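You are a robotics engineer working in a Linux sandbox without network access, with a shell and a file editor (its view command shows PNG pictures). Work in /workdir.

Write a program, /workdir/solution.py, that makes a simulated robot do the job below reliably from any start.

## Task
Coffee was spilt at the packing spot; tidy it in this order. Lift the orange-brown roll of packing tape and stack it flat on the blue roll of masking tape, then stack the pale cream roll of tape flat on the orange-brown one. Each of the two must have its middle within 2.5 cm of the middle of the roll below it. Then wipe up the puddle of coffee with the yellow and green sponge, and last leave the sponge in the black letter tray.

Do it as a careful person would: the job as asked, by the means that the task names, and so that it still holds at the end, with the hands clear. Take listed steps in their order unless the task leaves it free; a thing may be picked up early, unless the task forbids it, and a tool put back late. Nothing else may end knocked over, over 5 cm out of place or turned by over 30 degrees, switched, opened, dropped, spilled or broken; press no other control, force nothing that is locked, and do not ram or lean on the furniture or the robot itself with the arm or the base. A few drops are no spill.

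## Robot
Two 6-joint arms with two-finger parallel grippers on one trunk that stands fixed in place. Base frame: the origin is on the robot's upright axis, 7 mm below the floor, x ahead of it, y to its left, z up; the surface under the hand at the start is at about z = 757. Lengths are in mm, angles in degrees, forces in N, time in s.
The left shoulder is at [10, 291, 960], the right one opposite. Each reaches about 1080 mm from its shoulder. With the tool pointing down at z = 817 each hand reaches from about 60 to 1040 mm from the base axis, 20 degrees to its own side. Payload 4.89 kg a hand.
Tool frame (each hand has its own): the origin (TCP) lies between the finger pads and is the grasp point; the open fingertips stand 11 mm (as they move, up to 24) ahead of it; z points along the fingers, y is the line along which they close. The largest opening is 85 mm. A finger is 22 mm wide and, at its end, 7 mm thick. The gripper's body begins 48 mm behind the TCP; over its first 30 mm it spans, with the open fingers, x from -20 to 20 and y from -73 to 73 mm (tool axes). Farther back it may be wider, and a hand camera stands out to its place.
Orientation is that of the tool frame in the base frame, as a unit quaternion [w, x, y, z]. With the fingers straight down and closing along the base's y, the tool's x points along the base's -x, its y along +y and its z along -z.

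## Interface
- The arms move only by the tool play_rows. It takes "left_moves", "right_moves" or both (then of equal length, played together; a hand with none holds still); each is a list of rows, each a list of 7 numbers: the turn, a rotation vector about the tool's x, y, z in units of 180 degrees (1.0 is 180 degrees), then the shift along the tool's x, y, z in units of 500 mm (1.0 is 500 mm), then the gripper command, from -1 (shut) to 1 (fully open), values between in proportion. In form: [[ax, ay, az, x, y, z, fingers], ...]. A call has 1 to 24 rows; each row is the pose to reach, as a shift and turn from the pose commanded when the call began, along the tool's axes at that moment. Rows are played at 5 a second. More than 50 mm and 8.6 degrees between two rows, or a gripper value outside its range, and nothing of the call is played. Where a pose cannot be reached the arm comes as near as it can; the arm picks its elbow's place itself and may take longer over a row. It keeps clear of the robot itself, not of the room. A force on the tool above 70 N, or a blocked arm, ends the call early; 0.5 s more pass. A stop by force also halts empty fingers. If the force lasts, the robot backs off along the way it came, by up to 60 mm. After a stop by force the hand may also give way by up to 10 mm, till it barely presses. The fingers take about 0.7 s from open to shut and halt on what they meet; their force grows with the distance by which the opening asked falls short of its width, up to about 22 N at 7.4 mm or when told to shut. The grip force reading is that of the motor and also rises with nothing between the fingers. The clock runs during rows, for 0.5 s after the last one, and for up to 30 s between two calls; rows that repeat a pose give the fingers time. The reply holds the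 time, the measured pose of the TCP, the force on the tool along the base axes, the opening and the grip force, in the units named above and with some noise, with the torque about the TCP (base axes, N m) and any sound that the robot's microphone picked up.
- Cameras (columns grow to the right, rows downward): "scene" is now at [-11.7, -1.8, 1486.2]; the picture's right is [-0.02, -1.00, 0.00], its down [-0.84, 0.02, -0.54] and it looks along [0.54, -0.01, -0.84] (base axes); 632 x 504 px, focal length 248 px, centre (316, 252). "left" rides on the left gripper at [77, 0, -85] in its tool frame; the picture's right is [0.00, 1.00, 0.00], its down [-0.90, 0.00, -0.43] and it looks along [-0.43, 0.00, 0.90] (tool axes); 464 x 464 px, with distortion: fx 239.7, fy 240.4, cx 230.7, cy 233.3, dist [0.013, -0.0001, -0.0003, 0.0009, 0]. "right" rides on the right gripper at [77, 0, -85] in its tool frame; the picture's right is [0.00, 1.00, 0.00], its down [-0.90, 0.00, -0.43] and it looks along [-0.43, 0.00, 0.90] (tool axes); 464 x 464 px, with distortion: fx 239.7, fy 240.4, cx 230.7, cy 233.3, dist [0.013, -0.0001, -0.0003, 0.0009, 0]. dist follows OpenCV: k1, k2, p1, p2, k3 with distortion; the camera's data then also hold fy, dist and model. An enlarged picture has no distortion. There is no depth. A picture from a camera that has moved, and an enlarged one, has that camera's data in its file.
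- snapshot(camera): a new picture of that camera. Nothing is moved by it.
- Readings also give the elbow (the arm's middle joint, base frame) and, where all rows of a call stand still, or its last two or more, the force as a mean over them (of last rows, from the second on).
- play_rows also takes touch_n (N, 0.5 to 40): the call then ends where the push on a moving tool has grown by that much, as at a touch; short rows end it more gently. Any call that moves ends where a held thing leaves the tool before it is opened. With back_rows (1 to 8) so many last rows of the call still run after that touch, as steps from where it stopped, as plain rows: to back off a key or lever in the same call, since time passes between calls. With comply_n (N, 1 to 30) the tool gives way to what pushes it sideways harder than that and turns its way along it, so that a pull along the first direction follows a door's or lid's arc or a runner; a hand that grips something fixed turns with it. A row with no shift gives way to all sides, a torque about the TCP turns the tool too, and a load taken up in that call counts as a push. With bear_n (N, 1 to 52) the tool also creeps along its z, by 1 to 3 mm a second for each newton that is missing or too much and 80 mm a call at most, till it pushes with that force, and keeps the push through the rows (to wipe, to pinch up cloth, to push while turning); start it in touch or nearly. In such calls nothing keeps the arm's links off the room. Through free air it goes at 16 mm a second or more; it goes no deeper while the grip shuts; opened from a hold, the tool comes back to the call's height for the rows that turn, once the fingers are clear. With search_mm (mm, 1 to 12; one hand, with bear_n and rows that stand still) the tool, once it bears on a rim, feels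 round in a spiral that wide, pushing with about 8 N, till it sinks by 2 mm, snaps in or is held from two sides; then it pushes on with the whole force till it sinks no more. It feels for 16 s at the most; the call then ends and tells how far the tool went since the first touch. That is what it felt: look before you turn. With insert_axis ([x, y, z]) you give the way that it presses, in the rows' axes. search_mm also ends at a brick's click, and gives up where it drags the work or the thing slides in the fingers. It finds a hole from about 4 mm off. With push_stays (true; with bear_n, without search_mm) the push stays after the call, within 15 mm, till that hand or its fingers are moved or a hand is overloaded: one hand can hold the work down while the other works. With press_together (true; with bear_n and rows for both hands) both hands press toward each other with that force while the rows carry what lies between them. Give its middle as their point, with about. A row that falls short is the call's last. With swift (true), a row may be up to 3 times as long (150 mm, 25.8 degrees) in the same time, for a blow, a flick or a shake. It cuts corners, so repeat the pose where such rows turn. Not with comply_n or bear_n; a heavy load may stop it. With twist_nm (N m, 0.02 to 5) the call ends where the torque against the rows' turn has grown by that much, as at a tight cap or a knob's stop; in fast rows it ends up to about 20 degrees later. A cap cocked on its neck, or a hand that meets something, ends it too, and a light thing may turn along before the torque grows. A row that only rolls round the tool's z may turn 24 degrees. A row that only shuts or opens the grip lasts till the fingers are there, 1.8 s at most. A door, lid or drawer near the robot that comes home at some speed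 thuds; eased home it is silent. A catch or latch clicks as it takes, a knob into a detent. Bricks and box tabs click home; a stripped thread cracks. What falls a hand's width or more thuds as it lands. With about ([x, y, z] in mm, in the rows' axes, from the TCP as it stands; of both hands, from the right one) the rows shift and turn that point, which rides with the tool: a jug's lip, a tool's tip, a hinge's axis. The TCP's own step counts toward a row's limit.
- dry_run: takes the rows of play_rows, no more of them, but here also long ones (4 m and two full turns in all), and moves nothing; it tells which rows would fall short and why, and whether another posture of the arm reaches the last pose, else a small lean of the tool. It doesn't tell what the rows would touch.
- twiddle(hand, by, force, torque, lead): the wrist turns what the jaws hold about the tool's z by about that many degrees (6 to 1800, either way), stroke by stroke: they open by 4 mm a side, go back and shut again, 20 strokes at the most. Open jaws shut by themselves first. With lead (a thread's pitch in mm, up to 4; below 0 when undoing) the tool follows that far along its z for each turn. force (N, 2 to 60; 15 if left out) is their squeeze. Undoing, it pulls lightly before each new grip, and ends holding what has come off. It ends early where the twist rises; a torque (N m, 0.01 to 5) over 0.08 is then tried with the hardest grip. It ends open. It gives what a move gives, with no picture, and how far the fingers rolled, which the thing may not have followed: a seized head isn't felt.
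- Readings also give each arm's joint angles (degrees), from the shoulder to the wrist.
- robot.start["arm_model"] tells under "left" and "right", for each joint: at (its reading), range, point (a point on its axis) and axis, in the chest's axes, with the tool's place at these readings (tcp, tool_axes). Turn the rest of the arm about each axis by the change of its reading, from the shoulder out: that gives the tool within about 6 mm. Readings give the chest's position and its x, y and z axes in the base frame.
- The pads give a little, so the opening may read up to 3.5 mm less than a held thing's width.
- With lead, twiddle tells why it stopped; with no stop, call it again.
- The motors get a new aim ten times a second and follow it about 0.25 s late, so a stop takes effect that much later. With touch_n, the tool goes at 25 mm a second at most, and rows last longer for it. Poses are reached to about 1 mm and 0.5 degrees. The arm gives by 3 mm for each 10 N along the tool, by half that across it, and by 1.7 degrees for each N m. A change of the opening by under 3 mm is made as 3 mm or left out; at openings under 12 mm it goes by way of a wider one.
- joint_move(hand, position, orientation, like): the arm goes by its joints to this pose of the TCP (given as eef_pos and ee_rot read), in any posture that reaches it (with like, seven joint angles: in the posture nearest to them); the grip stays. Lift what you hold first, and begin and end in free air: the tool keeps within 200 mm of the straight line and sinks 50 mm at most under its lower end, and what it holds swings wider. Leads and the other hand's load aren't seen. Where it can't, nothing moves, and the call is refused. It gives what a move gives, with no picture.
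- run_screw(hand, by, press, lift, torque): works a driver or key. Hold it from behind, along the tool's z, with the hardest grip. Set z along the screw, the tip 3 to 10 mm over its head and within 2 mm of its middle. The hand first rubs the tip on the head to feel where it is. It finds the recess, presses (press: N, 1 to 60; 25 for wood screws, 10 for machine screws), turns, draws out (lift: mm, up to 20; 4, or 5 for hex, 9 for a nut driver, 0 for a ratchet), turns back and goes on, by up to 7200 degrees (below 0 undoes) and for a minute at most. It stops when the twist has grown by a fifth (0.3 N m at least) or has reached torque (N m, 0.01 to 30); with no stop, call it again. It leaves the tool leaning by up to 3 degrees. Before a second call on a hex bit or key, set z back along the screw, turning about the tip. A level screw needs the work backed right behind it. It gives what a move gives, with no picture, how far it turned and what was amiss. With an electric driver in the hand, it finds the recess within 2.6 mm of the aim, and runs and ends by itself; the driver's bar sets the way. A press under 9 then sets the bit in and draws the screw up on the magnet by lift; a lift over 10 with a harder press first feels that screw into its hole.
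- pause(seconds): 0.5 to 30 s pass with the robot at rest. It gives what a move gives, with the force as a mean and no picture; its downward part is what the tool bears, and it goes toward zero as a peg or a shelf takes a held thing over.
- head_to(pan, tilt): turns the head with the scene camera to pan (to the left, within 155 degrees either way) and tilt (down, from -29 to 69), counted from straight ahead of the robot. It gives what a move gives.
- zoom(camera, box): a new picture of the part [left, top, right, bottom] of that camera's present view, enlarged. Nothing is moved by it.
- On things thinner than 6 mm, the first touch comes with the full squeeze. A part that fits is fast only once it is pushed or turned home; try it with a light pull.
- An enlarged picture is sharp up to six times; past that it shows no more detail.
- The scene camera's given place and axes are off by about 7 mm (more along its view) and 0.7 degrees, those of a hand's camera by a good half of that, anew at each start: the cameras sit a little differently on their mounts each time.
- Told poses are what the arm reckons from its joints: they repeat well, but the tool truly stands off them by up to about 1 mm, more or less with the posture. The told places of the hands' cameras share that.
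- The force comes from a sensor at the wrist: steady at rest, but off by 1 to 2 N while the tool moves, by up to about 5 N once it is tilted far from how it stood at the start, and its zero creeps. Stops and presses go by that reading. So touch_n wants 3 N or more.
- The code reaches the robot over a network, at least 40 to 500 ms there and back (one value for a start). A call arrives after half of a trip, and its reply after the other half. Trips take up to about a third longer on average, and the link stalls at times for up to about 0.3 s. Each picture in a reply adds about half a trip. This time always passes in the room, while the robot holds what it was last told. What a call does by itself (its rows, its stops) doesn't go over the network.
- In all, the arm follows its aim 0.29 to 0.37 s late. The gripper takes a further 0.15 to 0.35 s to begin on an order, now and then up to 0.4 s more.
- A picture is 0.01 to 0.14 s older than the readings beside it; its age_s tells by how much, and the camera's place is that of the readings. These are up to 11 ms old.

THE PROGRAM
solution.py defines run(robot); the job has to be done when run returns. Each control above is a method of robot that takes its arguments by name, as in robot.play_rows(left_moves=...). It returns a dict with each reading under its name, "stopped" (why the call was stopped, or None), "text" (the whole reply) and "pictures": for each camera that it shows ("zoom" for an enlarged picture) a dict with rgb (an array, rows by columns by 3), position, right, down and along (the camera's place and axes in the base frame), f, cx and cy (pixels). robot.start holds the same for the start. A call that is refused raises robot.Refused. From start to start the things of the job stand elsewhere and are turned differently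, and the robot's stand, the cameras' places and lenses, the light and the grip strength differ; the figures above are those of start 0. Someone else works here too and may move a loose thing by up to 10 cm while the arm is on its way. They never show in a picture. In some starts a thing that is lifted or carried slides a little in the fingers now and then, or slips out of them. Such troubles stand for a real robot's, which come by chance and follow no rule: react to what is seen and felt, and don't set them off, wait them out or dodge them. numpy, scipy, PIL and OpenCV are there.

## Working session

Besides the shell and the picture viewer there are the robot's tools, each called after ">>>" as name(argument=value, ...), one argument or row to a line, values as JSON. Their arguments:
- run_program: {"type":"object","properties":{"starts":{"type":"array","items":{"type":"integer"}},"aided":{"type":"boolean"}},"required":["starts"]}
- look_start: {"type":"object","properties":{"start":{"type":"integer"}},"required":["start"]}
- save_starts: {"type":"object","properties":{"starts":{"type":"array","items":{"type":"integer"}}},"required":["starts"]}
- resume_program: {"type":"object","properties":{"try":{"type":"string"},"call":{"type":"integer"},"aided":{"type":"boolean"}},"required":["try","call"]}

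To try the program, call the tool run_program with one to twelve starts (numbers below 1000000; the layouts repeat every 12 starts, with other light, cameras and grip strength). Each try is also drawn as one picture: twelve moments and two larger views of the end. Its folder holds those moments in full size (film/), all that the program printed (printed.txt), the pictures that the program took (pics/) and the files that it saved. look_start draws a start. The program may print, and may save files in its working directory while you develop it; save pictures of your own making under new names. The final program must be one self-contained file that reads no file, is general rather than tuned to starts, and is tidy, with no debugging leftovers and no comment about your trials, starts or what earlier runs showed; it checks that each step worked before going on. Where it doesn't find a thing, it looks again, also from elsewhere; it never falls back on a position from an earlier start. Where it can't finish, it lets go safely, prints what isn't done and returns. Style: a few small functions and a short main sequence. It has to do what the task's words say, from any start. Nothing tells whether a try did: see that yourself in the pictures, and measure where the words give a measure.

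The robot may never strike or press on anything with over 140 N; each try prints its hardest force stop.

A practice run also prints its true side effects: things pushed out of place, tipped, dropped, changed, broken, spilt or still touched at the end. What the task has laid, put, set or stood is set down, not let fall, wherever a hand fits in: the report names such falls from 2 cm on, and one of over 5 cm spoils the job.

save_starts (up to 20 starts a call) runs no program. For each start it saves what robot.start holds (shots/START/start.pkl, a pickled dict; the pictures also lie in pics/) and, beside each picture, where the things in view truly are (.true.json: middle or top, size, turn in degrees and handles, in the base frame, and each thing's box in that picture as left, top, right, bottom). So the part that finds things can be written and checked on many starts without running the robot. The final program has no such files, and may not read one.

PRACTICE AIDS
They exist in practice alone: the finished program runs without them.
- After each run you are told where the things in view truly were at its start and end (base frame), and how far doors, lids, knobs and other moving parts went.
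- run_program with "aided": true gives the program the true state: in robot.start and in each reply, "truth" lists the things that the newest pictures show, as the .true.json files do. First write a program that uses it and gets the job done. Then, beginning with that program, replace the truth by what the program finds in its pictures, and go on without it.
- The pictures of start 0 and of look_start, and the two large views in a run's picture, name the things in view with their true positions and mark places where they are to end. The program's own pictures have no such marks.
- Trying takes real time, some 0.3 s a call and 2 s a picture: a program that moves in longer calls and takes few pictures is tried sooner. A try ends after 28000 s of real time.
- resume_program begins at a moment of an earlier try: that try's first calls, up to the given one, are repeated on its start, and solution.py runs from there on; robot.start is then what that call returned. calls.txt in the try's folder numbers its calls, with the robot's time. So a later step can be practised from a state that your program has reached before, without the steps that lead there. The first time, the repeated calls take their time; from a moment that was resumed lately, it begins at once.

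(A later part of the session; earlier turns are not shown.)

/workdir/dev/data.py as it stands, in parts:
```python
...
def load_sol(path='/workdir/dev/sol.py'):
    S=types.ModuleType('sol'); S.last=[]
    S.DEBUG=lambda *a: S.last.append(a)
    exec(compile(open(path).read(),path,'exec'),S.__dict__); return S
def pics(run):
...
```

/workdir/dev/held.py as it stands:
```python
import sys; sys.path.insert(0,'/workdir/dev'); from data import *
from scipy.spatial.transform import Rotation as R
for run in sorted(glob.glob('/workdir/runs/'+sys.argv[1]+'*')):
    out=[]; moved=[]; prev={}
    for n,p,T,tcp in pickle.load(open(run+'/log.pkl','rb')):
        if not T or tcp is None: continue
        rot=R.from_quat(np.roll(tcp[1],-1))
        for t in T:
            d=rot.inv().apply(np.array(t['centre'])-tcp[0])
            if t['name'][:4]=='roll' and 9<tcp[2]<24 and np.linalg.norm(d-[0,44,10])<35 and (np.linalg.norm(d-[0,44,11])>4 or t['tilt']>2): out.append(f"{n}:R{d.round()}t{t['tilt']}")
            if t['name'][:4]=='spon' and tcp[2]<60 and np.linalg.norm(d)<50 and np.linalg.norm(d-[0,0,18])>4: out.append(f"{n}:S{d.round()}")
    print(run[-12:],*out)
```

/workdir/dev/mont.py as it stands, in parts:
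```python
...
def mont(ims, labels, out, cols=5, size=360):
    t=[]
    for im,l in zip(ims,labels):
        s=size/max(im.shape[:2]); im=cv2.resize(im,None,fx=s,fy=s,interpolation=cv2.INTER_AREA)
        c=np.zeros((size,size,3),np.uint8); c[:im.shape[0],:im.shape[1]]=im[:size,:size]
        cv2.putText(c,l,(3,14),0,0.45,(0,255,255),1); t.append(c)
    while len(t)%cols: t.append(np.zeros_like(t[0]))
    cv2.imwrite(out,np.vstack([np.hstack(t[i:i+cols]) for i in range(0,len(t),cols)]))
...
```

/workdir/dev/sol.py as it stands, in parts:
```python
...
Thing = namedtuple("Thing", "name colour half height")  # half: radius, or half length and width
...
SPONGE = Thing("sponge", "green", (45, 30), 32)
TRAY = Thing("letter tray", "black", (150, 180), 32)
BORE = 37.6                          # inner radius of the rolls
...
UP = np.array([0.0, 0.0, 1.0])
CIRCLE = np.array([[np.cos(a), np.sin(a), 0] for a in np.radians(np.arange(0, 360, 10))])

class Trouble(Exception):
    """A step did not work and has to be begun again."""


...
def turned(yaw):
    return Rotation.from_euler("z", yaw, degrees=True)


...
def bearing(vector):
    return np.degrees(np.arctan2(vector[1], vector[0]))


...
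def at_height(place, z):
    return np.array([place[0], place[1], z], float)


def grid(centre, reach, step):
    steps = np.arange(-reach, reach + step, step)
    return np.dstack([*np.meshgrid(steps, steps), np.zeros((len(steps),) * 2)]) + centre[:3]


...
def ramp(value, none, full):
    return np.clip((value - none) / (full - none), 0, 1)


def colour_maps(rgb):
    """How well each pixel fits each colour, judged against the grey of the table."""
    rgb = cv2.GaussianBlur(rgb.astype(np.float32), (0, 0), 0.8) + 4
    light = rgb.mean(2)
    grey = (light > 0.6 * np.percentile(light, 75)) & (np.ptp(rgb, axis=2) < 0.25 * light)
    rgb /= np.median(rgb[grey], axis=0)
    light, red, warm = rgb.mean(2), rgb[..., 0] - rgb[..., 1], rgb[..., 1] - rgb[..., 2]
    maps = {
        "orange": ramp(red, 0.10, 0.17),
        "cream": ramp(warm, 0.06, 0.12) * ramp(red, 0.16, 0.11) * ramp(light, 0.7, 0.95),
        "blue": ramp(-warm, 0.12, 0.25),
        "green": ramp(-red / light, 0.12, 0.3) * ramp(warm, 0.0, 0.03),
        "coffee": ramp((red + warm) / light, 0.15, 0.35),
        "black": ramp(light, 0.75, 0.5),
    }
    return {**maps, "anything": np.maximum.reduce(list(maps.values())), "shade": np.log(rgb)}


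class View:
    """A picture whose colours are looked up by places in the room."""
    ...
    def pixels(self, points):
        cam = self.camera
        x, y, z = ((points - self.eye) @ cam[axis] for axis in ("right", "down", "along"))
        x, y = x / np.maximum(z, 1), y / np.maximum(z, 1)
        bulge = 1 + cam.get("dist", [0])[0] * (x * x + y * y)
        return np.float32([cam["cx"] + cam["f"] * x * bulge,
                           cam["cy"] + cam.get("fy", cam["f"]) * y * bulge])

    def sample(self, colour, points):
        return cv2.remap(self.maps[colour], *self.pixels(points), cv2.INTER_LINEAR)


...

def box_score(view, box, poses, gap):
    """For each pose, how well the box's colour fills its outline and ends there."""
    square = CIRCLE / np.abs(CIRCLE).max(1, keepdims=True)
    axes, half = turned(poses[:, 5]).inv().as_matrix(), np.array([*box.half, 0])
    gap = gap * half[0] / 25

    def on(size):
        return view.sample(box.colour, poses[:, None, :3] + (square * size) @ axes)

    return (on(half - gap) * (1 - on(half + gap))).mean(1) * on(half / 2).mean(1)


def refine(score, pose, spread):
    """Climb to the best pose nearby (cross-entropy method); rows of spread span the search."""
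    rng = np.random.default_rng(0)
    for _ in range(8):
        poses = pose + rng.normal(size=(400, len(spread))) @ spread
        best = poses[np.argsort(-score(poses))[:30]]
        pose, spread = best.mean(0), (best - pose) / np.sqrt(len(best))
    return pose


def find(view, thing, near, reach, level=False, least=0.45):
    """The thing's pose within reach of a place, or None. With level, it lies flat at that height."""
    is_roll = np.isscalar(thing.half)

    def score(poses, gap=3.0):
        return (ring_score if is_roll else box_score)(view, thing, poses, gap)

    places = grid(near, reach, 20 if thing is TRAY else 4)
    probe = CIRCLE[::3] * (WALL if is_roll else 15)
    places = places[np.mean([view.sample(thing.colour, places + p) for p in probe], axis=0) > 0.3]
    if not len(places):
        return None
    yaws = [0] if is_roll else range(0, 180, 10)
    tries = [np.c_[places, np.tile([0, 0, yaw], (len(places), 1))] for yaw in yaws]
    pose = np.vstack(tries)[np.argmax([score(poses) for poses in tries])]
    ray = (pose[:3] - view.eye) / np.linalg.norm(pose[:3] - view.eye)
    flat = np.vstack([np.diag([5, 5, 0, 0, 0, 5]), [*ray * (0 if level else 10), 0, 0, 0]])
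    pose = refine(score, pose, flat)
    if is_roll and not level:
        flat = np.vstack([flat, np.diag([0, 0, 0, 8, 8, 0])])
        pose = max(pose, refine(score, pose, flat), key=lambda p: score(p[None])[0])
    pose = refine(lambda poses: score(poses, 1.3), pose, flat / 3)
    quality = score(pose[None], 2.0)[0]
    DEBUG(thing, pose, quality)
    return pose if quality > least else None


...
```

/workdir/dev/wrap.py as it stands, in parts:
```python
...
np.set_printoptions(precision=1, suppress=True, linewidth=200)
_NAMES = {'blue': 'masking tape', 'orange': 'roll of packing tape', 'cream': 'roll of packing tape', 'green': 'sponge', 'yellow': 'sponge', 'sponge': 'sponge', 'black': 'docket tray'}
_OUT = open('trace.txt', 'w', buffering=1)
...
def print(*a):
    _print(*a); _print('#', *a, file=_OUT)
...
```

```bash
cd /workdir && cat dev/mont.py dev/data.py dev/tr.sh; ls runs/007_start15 runs/007_start15/pics | head -40; python dev/mont.py runs/007_start15 3 500 21 22 23 24 25 26
```

```text
import sys, cv2, numpy as np, glob, os
def mont(ims, labels, out, cols=5, size=360):
    t=[]
    for im,l in zip(ims,labels):
        s=size/max(im.shape[:2]); im=cv2.resize(im,None,fx=s,fy=s,interpolation=cv2.INTER_AREA)
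        c=np.zeros((size,size,3),np.uint8); c[:im.shape[0],:im.shape[1]]=im[:size,:size]
        cv2.putText(c,l,(3,14),0,0.45,(0,255,255),1); t.append(c)
    while len(t)%cols: t.append(np.zeros_like(t[0]))
    cv2.imwrite(out,np.vstack([np.hstack(t[i:i+cols]) for i in range(0,len(t),cols)]))
if __name__=='__main__':
    d=sys.argv[1]; cols=int(sys.argv[2]); size=int(sys.argv[3]); ids=sys.argv[4:]
    fs=sorted(glob.glob(d+'/pics/*.png'))
    fs=[f for f in fs if (int(os.path.basename(f)[:3]) in map(int,ids) if ids else not os.path.basename(f).startswith('000'))]
    mont([cv2.imread(f) for f in fs],[os.path.basename(f)[:-4] for f in fs],'/workdir/pics/m.png',cols,size)
import pickle, glob, cv2, numpy as np, types, os
np.set_printoptions(precision=1,suppress=True,linewidth=200)
def load_sol(path='/workdir/dev/sol.py'):
    S=types.ModuleType('sol'); S.last=[]
    S.DEBUG=lambda *a: S.last.append(a)
    exec(compile(open(path).read(),path,'exec'),S.__dict__); return S
def pics(run):
    run=run if os.path.isdir(run) else '/workdir/runs/'+run
    L=pickle.load(open(run+'/log.pkl','rb'))
    fs=[f for f in sorted(glob.glob(run+'/pics/*.png')) if '/000_' not in f][-len(L):]
    out=[]
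    for (n,p,T,*tcp),f in zip(L,fs):
        (cam,p),=p.items(); assert cam in os.path.basename(f),(cam,f)
        out.append((cam,dict(p,n=n,tcp=tcp[0] if tcp else None,rgb=cv2.imread(f)[...,::-1].copy()),T,f))
    return out
#!/bin/bash
sed -e "s/play_rows {'right_moves': //" -e "s/(right hand): the force on the tool changed by.*/TOUCH/" -e "s/'roll', //g; s/'mask', /B /; s/'spon', /S /; s/, None)/)/" /workdir/runs/$1/trace.txt | cut -c1-${2:-210}
runs/007_start15:
calls.txt
film
film.png
log.pkl
pics
printed.txt
solution.py
trace.txt

runs/007_start15/pics:
000_left.json
000_left.png
000_right.json
000_right.png
000_scene.json
000_scene.png
003_scene.json
003_scene.png
005_zoom.json
005_zoom.png
006_zoom.json
006_zoom.png
009_right.json
009_right.png
013_right.json
013_right.png
017_right.json
017_right.png
022_zoom.json
022_zoom.png
026_right.json
026_right.png
027_zoom.json
027_zoom.png
029_right.json
029_right.png
032_right.json
032_right.png
039_right.json
```

View /workdir/pics/m.png

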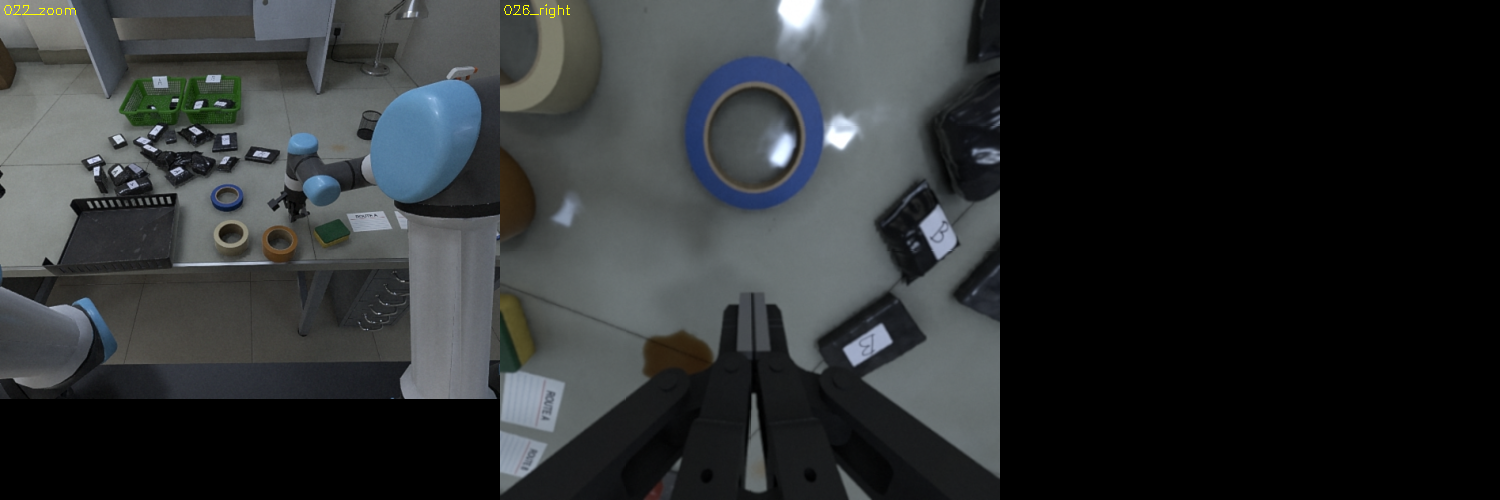

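```bash
cd /workdir && cat > dev/mi.py <<'E'
import sys; sys.path.insert(0,'/workdir/dev')
from data import *; from mont import mont
run=sys.argv[1]; cols=int(sys.argv[2]); size=int(sys.argv[3]); ids=list(map(int,sys.argv[4:]))
P=pics(run); ids=ids or range(len(P))
mont([P[i][1]['rgb'][...,::-1].copy() for i in ids],[f'{i} call{P[i][1]["n"]}' for i in ids],'/workdir/pics/m.png',cols,size)
E
python dev/mi.py 007_start15 3 480 21 22 23 24 25 26
```

```text
(no output)
```

View /workdir/pics/m.png

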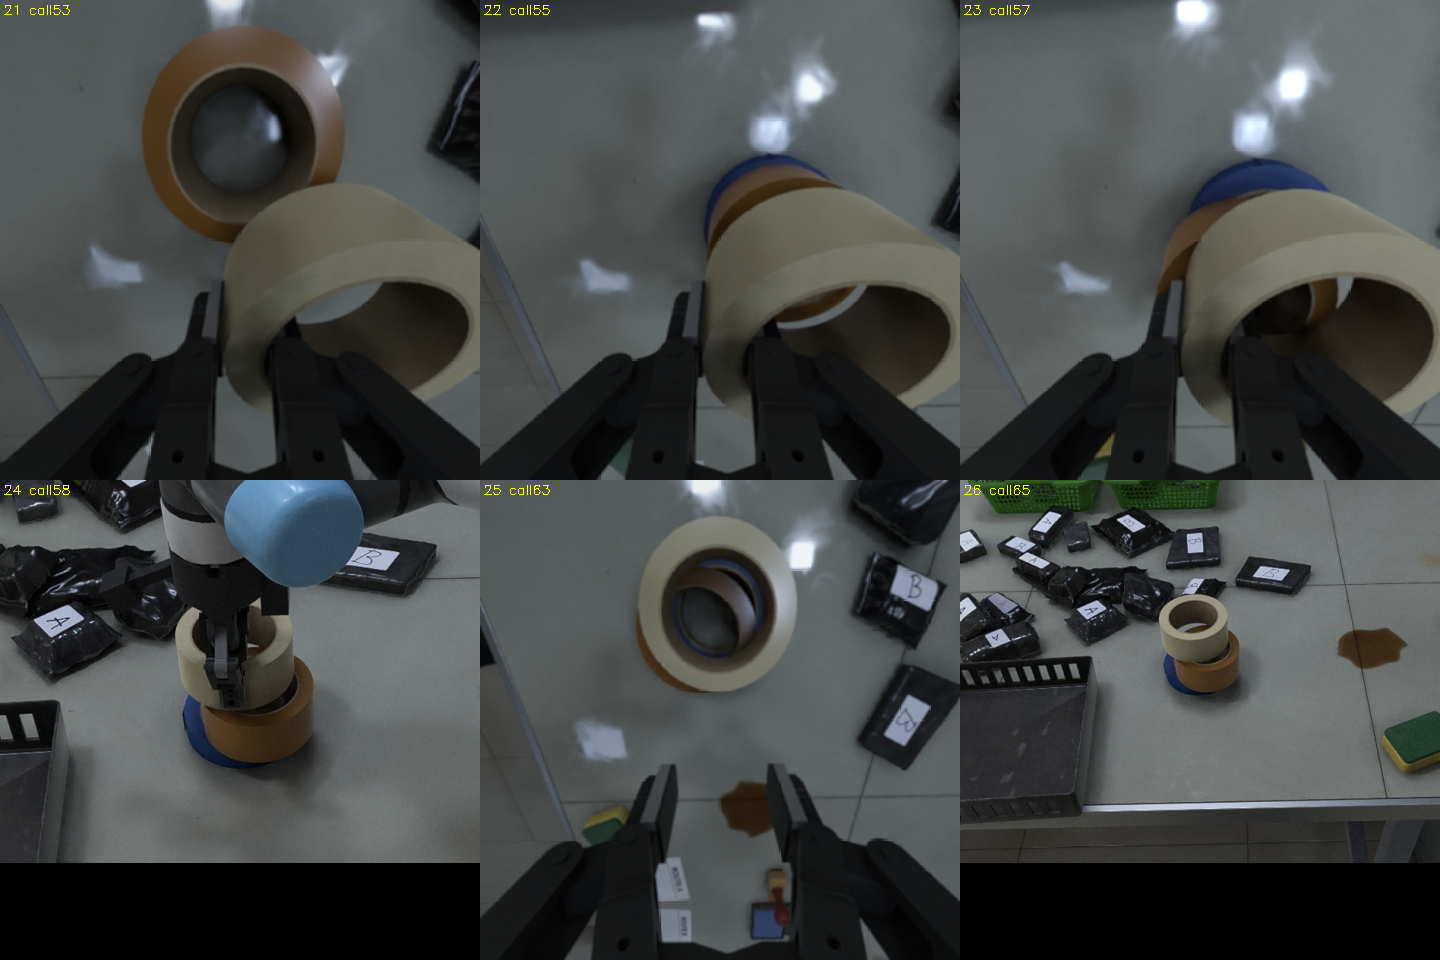

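```bash
cd /workdir && cat > dev/t3.py <<'E'
import sys; sys.path.insert(0,'/workdir/dev')
from data import *; from mont import mont
S=load_sol()
runs=sorted(glob.glob('/workdir/runs/00[67]_*'))
ims=[];lab=[]
for r in runs[:12]:
    P=pics(r); k=0
    for i,(cam,p,T,f) in enumerate(P):
        if cam=='zoom' and p['f']>1100 and p['tcp'][2]<20:
            v=S.View(p); m=v.maps
            im=p['rgb'][...,::-1].copy()
            ov=np.uint8(255*np.dstack([m['blue'],m['cream'],m['orange']]))
            k+=1
            if k==2: ims+=[im[100:,100:-100],ov[100:,100:-100]]; lab+=[r[-11:],str(i)]
mont(ims,lab,'/workdir/pics/m.png',6,260)
E
python dev/t3.py; python dev/held.py 00 | head -40
```

```text
Traceback (most recent call last):
  File "/workdir/dev/held.py", line 5, in <module>
    for n,p,T,tcp in pickle.load(open(run+'/log.pkl','rb')):
        ^^^^^^^^^
ValueError: not enough values to unpack (expected 4, got 2)
```

View /workdir/pics/m.png

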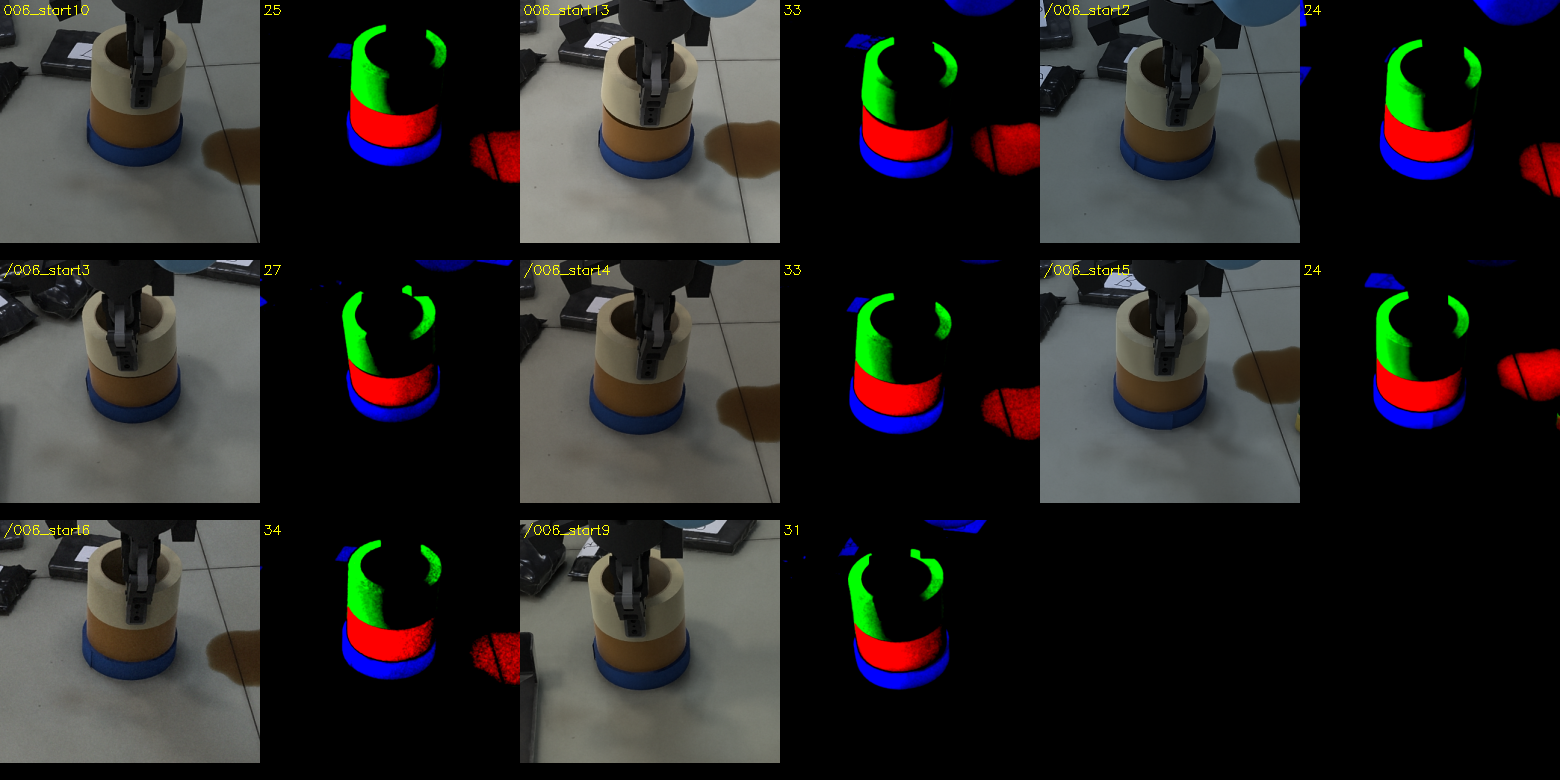

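```bash
cd /workdir && cp dev/sol.py dev/sol_v1.py && python - <<'E'
s=open('dev/sol.py').read()
s=s.replace('''    maps = {
        "orange": ramp(red, 0.10, 0.17),''','''    dim = np.clip(2 * light, 0.4, 1)
    maps = {
        "orange": ramp(red / dim, 0.10, 0.17),''').replace('ramp(-warm, 0.12, 0.25)','ramp(-warm / dim, 0.12, 0.25)')
s=s.replace('''def box_score(''','''def foot_score(view, roll, poses, gap):
    """For each pose, how well the near side of the roll's wall shows, and ends at its foot."""
    spokes = turned(bearing(view.eye - poses[:, :3].mean(0)) - 90).apply(CIRCLE[:19])

    def on(radius, height):
        return view.sample(roll.colour, poses[:, None, :3] + radius * spokes + (height - roll.height) * UP)

    edge = on(roll.half - gap, 0) * (1 - on(roll.half + gap, 0))
    return edge.mean(1) * on(roll.half - 4, roll.height / 2).mean(1)


def box_score(''')
s=s.replace("def find(view, thing, near, reach, level=False, least=0.45):","def find(view, thing, near, reach, level=False, least=0.45, by=None):").replace("return (ring_score if is_roll else box_score)(view","return (by or (ring_score if is_roll else box_score))(view")
s=s.replace("    places = places[np.mean([view.sample(thing.colour, places + p)","    probe = probe - (thing.height if by else 0) * UP\n    places = places[np.mean([view.sample(thing.colour, places + p)")
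open('dev/sol.py','w').write(s)
E
cat > dev/t4.py <<'E'
import sys,re; sys.path.insert(0,'/workdir/dev')
from data import *; from multiprocessing import Pool
S=load_sol()
def calib(r):
    l=[l for l in open(r+'/trace.txt') if 'dbg calib' in l]
    if not l: return None
    v=list(map(float,re.findall(r'-?\d+\.?\d*',l[-1]))); return v[0],np.array(v[1:4]),np.array(v[4:7])
def job(r):
    c=calib(r); out=[]
    if not c: return out
    for i,(cam,p,T,f) in enumerate(pics(r)):
        if cam!='zoom' or not T: continue
        B=[np.array(t['centre'],float) for t in T if t['name']=='masking tape']
        R=[np.array(t['centre'],float) for t in T if t['name'].startswith('roll') and abs(t['centre'][2]-c[0]-49)<5]
        if not B or not R: continue
        v=S.View(p,-c[2]); s=f'{r[-11:]} {i} f{p["f"]:.0f} w{p["tcp"][2]:.0f}'
        for th,t in((S.BLUE,B[0]),(S.ORANGE,R[0])):
            top=t+[0,0,th.height/2]
            q=S.find(v,th,top,100,level=True,least=0,by=S.foot_score)
            s+=f' | {th.colour} {None if q is None else (q[:2]-top[:2])} q={S.last[-1][2] if S.last else 0:.2f}'
        out.append(s)
    return out
if __name__=='__main__':
    for o in Pool(4).map(job,sorted(glob.glob('/workdir/runs/00[67]_*'))):
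        for s in o: print(s)
E
nproc; time python dev/t4.py > /tmp/t4.txt; wc -l /tmp/t4.txt; awk 'NR%4==0' /tmp/t4.txt | head -50
```

```text
2
187 /tmp/t4.txt
006_start10 25 f1576 w16 | blue [ 1.2 -0.5] q=0.95 | orange [1.6 0.9] q=0.82
006_start10 34 f366 w46 | blue [5.3 1. ] q=0.56 | orange [5.2 2.5] q=0.56
006_start13 27 f367 w43 | blue [ 0.1 -0.2] q=0.53 | orange [ 1.1 -0.1] q=0.58
006_start13 41 f878 w46 | blue [-2.4 -1.5] q=0.91 | orange [-2.4 -2.7] q=0.56
/006_start2 16 f367 w45 | blue [0.  0.2] q=0.63 | orange [2.7 0.7] q=0.57
/006_start2 27 f367 w43 | blue [-0.6  0.6] q=0.63 | orange [2.2 0.8] q=0.51
/006_start3 17 f1436 w17 | blue [-0.1  1.4] q=0.93 | orange [-0.3  1.8] q=0.49
/006_start3 29 f809 w45 | blue [1.  1.1] q=0.87 | orange [0.6 1.7] q=0.60
/006_start3 38 f367 w74 | blue [3.9 2. ] q=0.46 | orange [2.7 3.1] q=0.43
/006_start4 33 f1568 w17 | blue [-0.8 -0.3] q=0.98 | orange [ 1.6 -0.9] q=0.76
/006_start4 42 f366 w45 | blue [4.7 0.1] q=0.45 | orange [ 5.6 -1.2] q=0.44
/006_start5 18 f366 w44 | blue [2.8 2.6] q=0.56 | orange [4.7 1.7] q=0.59
/006_start5 32 f871 w46 | blue [-0.2  0.6] q=0.89 | orange [2.4 0.4] q=0.69
/006_start6 25 f366 w44 | blue [2.2 0.8] q=0.58 | orange [5.3 0.2] q=0.57
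/006_start6 37 f366 w46 | blue [2.  0.4] q=0.58 | orange [5.2 0.2] q=0.52
/006_start9 20 f1501 w17 | blue [2.2 5.3] q=0.93 | orange [3.4 6.5] q=0.50
/006_start9 33 f838 w44 | blue [3.  5.4] q=0.83 | orange [5.2 6.5] q=0.69
/006_start9 42 f367 w73 | blue [6.  7.1] q=0.52 | orange [7.7 8.4] q=0.55
007_start11 25 f1406 w16 | blue [-1.6  0.7] q=0.94 | orange [-0.1  0.4] q=0.77
007_start11 34 f367 w45 | blue [1.7 2. ] q=0.53 | orange [2.3 1.8] q=0.57
007_start12 18 f367 w46 | blue [ 1.3 -0.7] q=0.56 | orange [ 2.3 -0.9] q=0.60
007_start12 32 f861 w46 | blue [-1.3 -1.8] q=0.91 | orange [-0.4 -1.6] q=0.65
007_start14 16 f366 w46 | blue [6.1 1.8] q=0.55 | orange [7.7 0.5] q=0.59
007_start14 27 f366 w43 | blue [5.5 1.9] q=0.54 | orange [7.6 0.4] q=0.49
007_start15 14 f1455 w17 | blue [-4.3  0.3] q=0.96 | orange [-4.4  0.7] q=0.40
007_start15 26 f814 w45 | blue [-3.1  0.5] q=0.18 | orange [-3.2  1.1] q=0.56
007_start15 34 f367 w74 | blue None q=0.27 | orange [-2.3  1.7] q=0.40
007_start16 22 f367 w43 | blue [9.6 0.9] q=0.48 | orange [11.8  0.4] q=0.62
007_start16 34 f367 w44 | blue [8.9 1.5] q=0.52 | orange [11.3  0.5] q=0.56
007_start17 15 f1540 w16 | blue [ 0.  -0.6] q=0.89 | orange [2.1 1. ] q=0.64
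007_start17 28 f866 w45 | blue [0.7 0. ] q=0.84 | orange [2.9 1.3] q=0.79
007_start17 37 f366 w73 | blue [3.7 1.4] q=0.52 | orange [5.7 2.3] q=0.61
007_start18 26 f1561 w17 | blue [1.2 1. ] q=0.93 | orange [3.8 1.2] q=0.80
007_start18 35 f366 w46 | blue [5.5 2.5] q=0.54 | orange [8.2 3. ] q=0.52
007_start19 18 f367 w43 | blue [ 3.8 -0.9] q=0.45 | orange [ 5.6 -0.8] q=0.63
007_start19 30 f1475 w15 | blue [-1.2 -2.2] q=0.95 | orange [ 1.7 -1.9] q=0.67
007_start19 39 f367 w45 | blue [ 3.7 -1. ] q=0.43 | orange [ 5.3 -1. ] q=0.46
007_start20 19 f367 w46 | blue [1.7 3.3] q=0.58 | orange [3.5 4. ] q=0.56
007_start20 33 f858 w46 | blue [-1.1  3.2] q=0.91 | orange [0.5 3.4] q=0.66
007_start21 16 f366 w45 | blue [6.6 0.8] q=0.47 | orange [6.5 0.7] q=0.56
007_start21 27 f366 w46 | blue [6.3 0.3] q=0.47 | orange [ 5.8 -0.1] q=0.45
/007_start7 14 f1504 w14 | blue [-2.6  2.3] q=0.94 | orange [-0.5  2. ] q=0.54
/007_start7 26 f847 w44 | blue [-1.6  2.9] q=0.88 | orange [0.9 2.4] q=0.65
/007_start7 36 f847 w45 | blue [-1.4  2.9] q=0.88 | orange [0.4 2. ] q=0.63
/007_start8 17 f366 w46 | blue [ 4.4 -0.6] q=0.54 | orange [ 4.7 -1.6] q=0.58
/007_start8 28 f366 w43 | blue [ 4.1 -0.2] q=0.50 | orange [ 4.2 -1.6] q=0.53
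real	0m8.280s
user	0m15.913s
sys	0m0.323s
```

```bash
cd /workdir && cat > dev/t5.py <<'E'
import sys; sys.path.insert(0,'/workdir/dev')
from data import *; from mont import mont; from t4 import calib
S=load_sol()
runs=sorted(glob.glob('/workdir/runs/007_*'))
ims=[];lab=[]
for r in runs[:12]:
    c=calib(r); cam,p,T,f=pics(r)[-1]
    t=[t for t in T if 'tray' in t['name']][0]
    print(r[-11:],{k:v for k,v in t.items() if k not in('name','box')},[t['centre'] for t in T if t['name']=='sponge'])
    v=S.View(p,-c[2]); G=S.grid(np.array([*t['centre'][:2],c[0]+32]),260,2)
    sh=np.exp(v.sample('shade',G)); ims+=[np.uint8(np.clip(sh[...,::-1]*170,0,255)), np.uint8(np.dstack([255*v.sample('black',G)]*3))]; lab+=[r[-11:],'']
mont(ims,lab,'/workdir/pics/m.png',6,260)
E
python dev/t5.py
```

```text
007_start11 {'centre': [527.0, 273.0, 789.0], 'size': [255.0, 345.0, 65.0], 'yaw': 4.0, 'tilt': 0, 'foot_top_z': [757.0, 822.0]} [[537.0, 287.0, 777.0]]
007_start12 {'centre': [638.0, 267.0, 790.0], 'size': [255.0, 345.0, 65.0], 'yaw': -3.0, 'tilt': 0, 'foot_top_z': [758.0, 823.0]} [[631.0, 254.0, 778.0]]
007_start14 {'centre': [533.0, 266.0, 773.0], 'size': [255.0, 345.0, 65.0], 'yaw': 3.0, 'tilt': 0, 'foot_top_z': [740.0, 805.0]} [[543.0, 280.0, 760.0]]
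007_start15 {'centre': [541.0, 402.0, 780.0], 'size': [255.0, 345.0, 65.0], 'yaw': -176.0, 'tilt': 0, 'foot_top_z': [748.0, 813.0]} [[518.0, 335.0, 768.0]]
007_start16 {'centre': [629.0, 248.0, 790.0], 'size': [255.0, 345.0, 65.0], 'yaw': 2.0, 'tilt': 0, 'foot_top_z': [757.0, 822.0]} [[634.0, 254.0, 777.0]]
007_start17 {'centre': [592.0, 294.0, 782.0], 'size': [255.0, 345.0, 65.0], 'yaw': 7.0, 'tilt': 0, 'foot_top_z': [750.0, 815.0]} [[579.0, 292.0, 770.0]]
007_start18 {'centre': [613.0, 304.0, 790.0], 'size': [255.0, 345.0, 65.0], 'yaw': 5.0, 'tilt': 0, 'foot_top_z': [757.0, 822.0]} [[584.0, 291.0, 778.0]]
007_start19 {'centre': [559.0, 350.0, 773.0], 'size': [255.0, 345.0, 65.0], 'yaw': 5.0, 'tilt': 0, 'foot_top_z': [740.0, 805.0]} [[538.0, 324.0, 760.0]]
007_start20 {'centre': [590.0, 226.0, 788.0], 'size': [255.0, 345.0, 65.0], 'yaw': 173.0, 'tilt': 0, 'foot_top_z': [756.0, 821.0]} [[537.0, 212.0, 776.0]]
007_start21 {'centre': [588.0, 354.0, 784.0], 'size': [255.0, 345.0, 65.0], 'yaw': 5.0, 'tilt': 0, 'foot_top_z': [752.0, 817.0]} [[571.0, 296.0, 772.0]]
/007_start7 {'centre': [559.0, 350.0, 776.0], 'size': [255.0, 345.0, 65.0], 'yaw': 5.0, 'tilt': 0, 'foot_top_z': [744.0, 809.0]} [[543.0, 321.0, 764.0]]
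/007_start8 {'centre': [590.0, 226.0, 783.0], 'size': [255.0, 345.0, 65.0], 'yaw': 173.0, 'tilt': 0, 'foot_top_z': [750.0, 815.0]} [[539.0, 219.0, 771.0]]
```

View /workdir/pics/m.png

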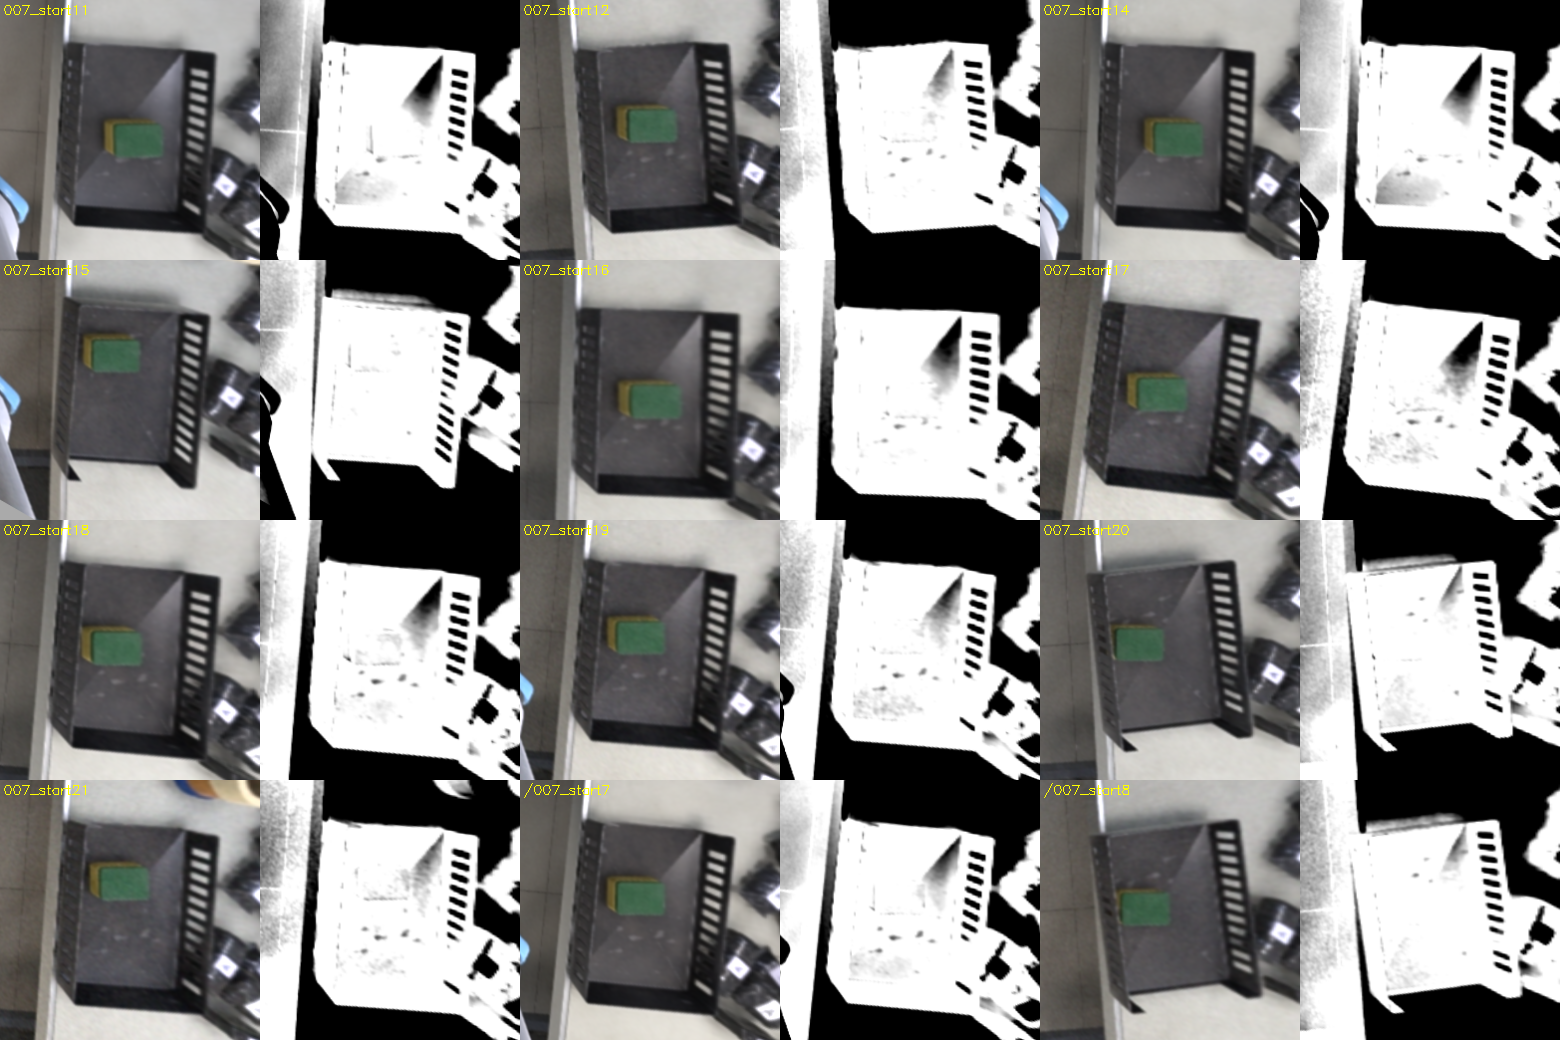

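```bash
cd /workdir && python - <<'E'
s=open('dev/sol.py').read()
s=s.replace('''def refine(''','''def tray_score(view, tray, poses, gap):
    """For each pose, how dark the tray's outline is: its foot on the near sides, its rim on the far ones."""
    axes = turned(poses[:, 5]).inv().as_matrix()
    spokes, outward = (SQUARE * [*tray.half, 0]) @ axes, 4 * gap * np.trunc(SQUARE) @ axes
    rim = poses[:, None, :3] + spokes
    edge = rim - tray.height * UP * (((view.eye - rim) * outward).sum(2, keepdims=True) > 0)
    inside, outside, floor = (view.sample(tray.colour, points) for points in
                              (edge - outward, edge + outward, rim - 0.3 * spokes - tray.height * UP))
    return (inside * (1 - outside)).mean(1) * floor.mean(1) ** 2


def refine(''')
s=s.replace('TRAY = Thing("letter tray", "black", (150, 180), 32)','TRAY = Thing("letter tray", "black", (127, 172), 65)')
s=s.replace('''

class Trouble''','''SQUARE = CIRCLE / np.abs(CIRCLE).max(1, keepdims=True)


class Trouble''',1)
open('dev/sol.py','w').write(s)
E
cat > dev/t6.py <<'E'
import sys,re,time; sys.path.insert(0,'/workdir/dev')
from data import *; from multiprocessing import Pool; from t4 import calib
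S=load_sol()
def job(r):
    c=calib(r); out=[]
    if not c: return ''
    P=[x for x in pics(r) if x[0]=='zoom' and x[1]['f']<400]
    s=r[-11:]
    for cam,p,T,f in [P[0]]+P[-2:]:
        t=[t for t in T if 'tray' in t['name']][0]; top=np.array([*t['centre'][:2],c[0]+65])
        v=S.View(p,-c[2]); t0=time.time()
        q=S.find(v,S.TRAY,S.at_height(S.WORK_AREA,c[0]+65),600,level=True,least=0,by=S.tray_score)
        s+=f' | {q[:2]-top[:2]} {(q[5]-t["yaw"]+90)%180-90:.0f} q={S.last[-1][2]:.2f}'
    dt=time.time()-t0
    # distractor: paint the tray over
    box=np.array([top+S.turned(t['yaw']).apply([x*140,y*185,z]) for x in(-1,1) for y in (-1,1) for z in (0,-65)])
    cv2.fillConvexPoly(v.maps['black'],cv2.convexHull(np.int32(v.pixels(box).T)),0)
    q=S.find(v,S.TRAY,S.at_height(S.WORK_AREA,c[0]+65),600,level=True,least=0,by=S.tray_score)
    return s+f' || other {q[:2]} {S.last[-1][2]:.2f} t={dt:.1f}'
if __name__=='__main__':
    for o in Pool(2).map(job,sorted(glob.glob('/workdir/runs/00[67]_*'))): print(o)
E
time python dev/t6.py
```

```text
006_start10 | [2.2 1.3] -2 q=0.30 | [21.7 -6.6] 10 q=0.29 | [21.8 -6.6] 10 q=0.28 || other [ 279.4 -220.4] 0.27 t=0.2


006_start13 | [-0.8 -5. ] -1 q=0.68 | [-0.4 -4.6] -1 q=0.74 | [-0.4 -4.7] -1 q=0.73 || other [ 291.7 -284.9] 0.29 t=0.2
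/006_start2 | [0.1 0.7] -1 q=0.70 | [0.  0.7] -1 q=0.72 | [-0.   0.7] -1 q=0.72 || other [1305.7  178.8] 0.34 t=0.2
/006_start3 | [-47.4   4.8] -89 q=0.39 | [-47.2   4.7] -89 q=0.38 | [-47.2   4.7] -89 q=0.39 || other [ 273.7 -228.7] 0.31 t=0.2
/006_start4 | [-0.   0.1] 0 q=0.69 | [ 0.  -0.1] 0 q=0.68 | [-0.1  0. ] 0 q=0.69 || other [ 279.8 -226.5] 0.29 t=0.2
/006_start5 | [-5.3  5.3] 0 q=0.62 | [-5.3  5.3] 0 q=0.65 | [-5.2  5.4] 0 q=0.65 || other [275.1 -30.2] 0.32 t=0.2
/006_start6 | [-3.2  6.4] 0 q=0.71 | [-3.4  6.2] 0 q=0.74 | [-3.1  6.5] 0 q=0.73 || other [ 265.5 -228.4] 0.25 t=0.2


/006_start9 | [-6.6 14.2] 0 q=0.65 | [-6.5 14. ] 0 q=0.66 | [-6.4 14.8] 0 q=0.69 || other [ 277.6 -229.4] 0.24 t=0.2
007_start11 | [2.3 6.9] -1 q=0.69 | [2.3 6.9] -1 q=0.70 | [2.4 6.8] -1 q=0.72 || other [1273.4  420.4] 0.33 t=0.2
007_start12 | [8.1 5.4] -2 q=0.82 | [7.8 5.5] -2 q=0.83 | [8.1 5.5] -1 q=0.83 || other [ 250.9 -182.4] 0.23 t=0.2
007_start14 | [2.4 7.3] -1 q=0.62 | [2.4 6.8] -1 q=0.64 | [2.5 6.8] -1 q=0.65 || other [1297.6  409.6] 0.39 t=0.2
007_start15 | [-57.9  -5.1] -89 q=0.38 | [-57.6  -5.2] -90 q=0.37 | [-57.8  -5.1] -89 q=0.38 || other [ 232.2 -182.5] 0.32 t=0.2
007_start16 | [-5.4 16.5] -0 q=0.60 | [-4.8 16.7] 0 q=0.59 | [-4.8 16.7] 0 q=0.61 || other [ 267.5 -227.5] 0.33 t=0.2
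007_start17 | [-6.8 12.1] 0 q=0.64 | [-6.  10.8] 1 q=0.67 | [-6.8 12.9] 0 q=0.67 || other [ 272.4 -102. ] 0.25 t=0.2
007_start18 | [-3.8 10.6] 0 q=0.67 | [-0.2 10.5] 1 q=0.71 | [-3.7 10.1] 1 q=0.70 || other [ 263.4 -282.6] 0.22 t=0.2
007_start19 | [-1.2  0.5] -0 q=0.70 | [-1.2  0.4] -0 q=0.70 | [-1.2  0.6] -0 q=0.72 || other [1301.7  500.5] 0.35 t=0.2
007_start20 | [46.5 13.8] -84 q=0.35 | [46.5 14.3] -84 q=0.33 | [46.5 14.1] -84 q=0.34 || other [ 273.9 -233.5] 0.30 t=0.2
007_start21 | [2.8 6.9] -1 q=0.74 | [3.  5.6] -1 q=0.74 | [2.8 5.9] -1 q=0.78 || other [ 282.  -214.1] 0.31 t=0.1
/007_start7 | [-7.4  5.9] 0 q=0.72 | [-7.5  5.8] 0 q=0.72 | [-7.5  5.8] 0 q=0.74 || other [1291.5  517.8] 0.34 t=0.2
/007_start8 | [  2.4 -10.3] -1 q=0.38 | [  1.7 -11.2] -1 q=0.40 | [ -1.1 -30.5] -1 q=0.38 || other [ 266.1 -220.2] 0.30 t=0.1
real	0m10.238s
user	0m19.898s
sys	0m0.314s
```

```bash
cd /workdir && python - <<'E'
s=open('dev/sol.py').read()
s=s.replace('''    edge = rim - tray.height * UP * (((view.eye - rim) * outward).sum(2, keepdims=True) > 0)
''','''    low = (((view.eye - rim) * outward).sum(2) > 0) | (SQUARE[:, 1] == -1)
    edge = rim - tray.height * UP * low[..., None]
''').replace("range(0, 180, 10)","range(-180, 180, 10)")
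open('dev/sol.py','w').write(s)
E
time python dev/t6.py | grep .
```

```text
006_start10 | [-2.7 13.1] 0 q=0.60 | [-1.9 13.1] -0 q=0.56 | [-1.7 13.2] -0 q=0.59 || other [ 279.4 -220.4] 0.27 t=0.3
006_start13 | [-0.8 -5. ] -1 q=0.68 | [-0.4 -4.6] -1 q=0.74 | [-0.4 -4.7] -1 q=0.73 || other [ 291.7 -284.8] 0.29 t=0.3
/006_start2 | [0.1 0.7] -1 q=0.70 | [0.  0.7] -1 q=0.72 | [-0.   0.7] -1 q=0.72 || other [1305.7  178.8] 0.34 t=0.3
/006_start3 | [-2.1 10.8] 0 q=0.54 | [-2.1 10.9] 0 q=0.54 | [-1.9 10.9] 0 q=0.53 || other [ 270.2 -227. ] 0.44 t=0.3
/006_start4 | [-0.   0.1] 0 q=0.69 | [ 0.  -0.1] 0 q=0.68 | [-0.1  0. ] 0 q=0.69 || other [ 279.8 -226.5] 0.29 t=0.3
/006_start5 | [-5.3  5.3] 0 q=0.62 | [-5.3  5.3] 0 q=0.65 | [-5.2  5.4] 0 q=0.65 || other [275.1 -30.2] 0.32 t=0.3
/006_start6 | [-3.2  6.4] 0 q=0.71 | [-3.4  6.2] 0 q=0.74 | [-3.1  6.5] 0 q=0.73 || other [1019.   218.8] 0.22 t=0.3
/006_start9 | [-6.6 14.2] 0 q=0.65 | [-6.5 14. ] 0 q=0.66 | [-6.4 14.8] 0 q=0.69 || other [ 277.6 -229.4] 0.24 t=0.3
007_start11 | [2.3 6.9] -1 q=0.69 | [2.3 6.9] -1 q=0.70 | [2.4 6.8] -1 q=0.72 || other [1273.4  420.4] 0.33 t=0.3
007_start12 | [8.1 5.4] -2 q=0.82 | [7.8 5.5] -2 q=0.83 | [8.1 5.5] -1 q=0.83 || other [ 250.9 -182.4] 0.23 t=0.3
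007_start14 | [2.4 7.3] -1 q=0.62 | [2.4 6.8] -1 q=0.64 | [2.5 6.8] -1 q=0.65 || other [1297.6  409.6] 0.39 t=0.3
007_start15 | [-13.3  -5.1] 1 q=0.48 | [-11.3  -4.7] 1 q=0.50 | [-12.8  -5. ] 1 q=0.49 || other [ 273.4 -223.8] 0.48 t=0.3
007_start16 | [-5.4 16.5] -0 q=0.60 | [-4.8 16.7] 0 q=0.59 | [-4.8 16.7] 0 q=0.61 || other [ 267.5 -227.5] 0.33 t=0.3
007_start17 | [-6.8 12.2] 0 q=0.64 | [-6.  10.8] 1 q=0.67 | [-6.7 12.8] 0 q=0.67 || other [1010.6  296.3] 0.25 t=0.3
007_start18 | [-3.8 10.6] 0 q=0.67 | [-0.2 10.5] 1 q=0.71 | [-3.7 10.1] 1 q=0.70 || other [ 263.7 -282.7] 0.24 t=0.3
007_start19 | [-1.2  0.5] -0 q=0.70 | [-1.2  0.4] -0 q=0.70 | [-1.2  0.6] -0 q=0.72 || other [285.8  14.5] 0.38 t=0.3
007_start20 | [-3.9  5.3] 2 q=0.51 | [-7.7  6.7] -0 q=0.47 | [-3.8  5.6] 2 q=0.52 || other [ 274.1 -233.7] 0.42 t=0.3
007_start21 | [2.8 6.9] -1 q=0.74 | [3.  5.6] -1 q=0.74 | [2.8 5.9] -1 q=0.78 || other [ 282.  -214.1] 0.31 t=0.3
/007_start7 | [-7.4  5.9] 0 q=0.72 | [-7.5  5.8] 0 q=0.72 | [-7.5  5.8] 0 q=0.74 || other [282.9   3.7] 0.39 t=0.3
/007_start8 | [ 5.2 10. ] -0 q=0.51 | [ 4.  10.3] -0 q=0.49 | [ 4.3 10.7] -1 q=0.52 || other [ 268.3 -222.5] 0.40 t=0.3
real	0m15.327s
user	0m29.667s
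sys	0m0.333s
```

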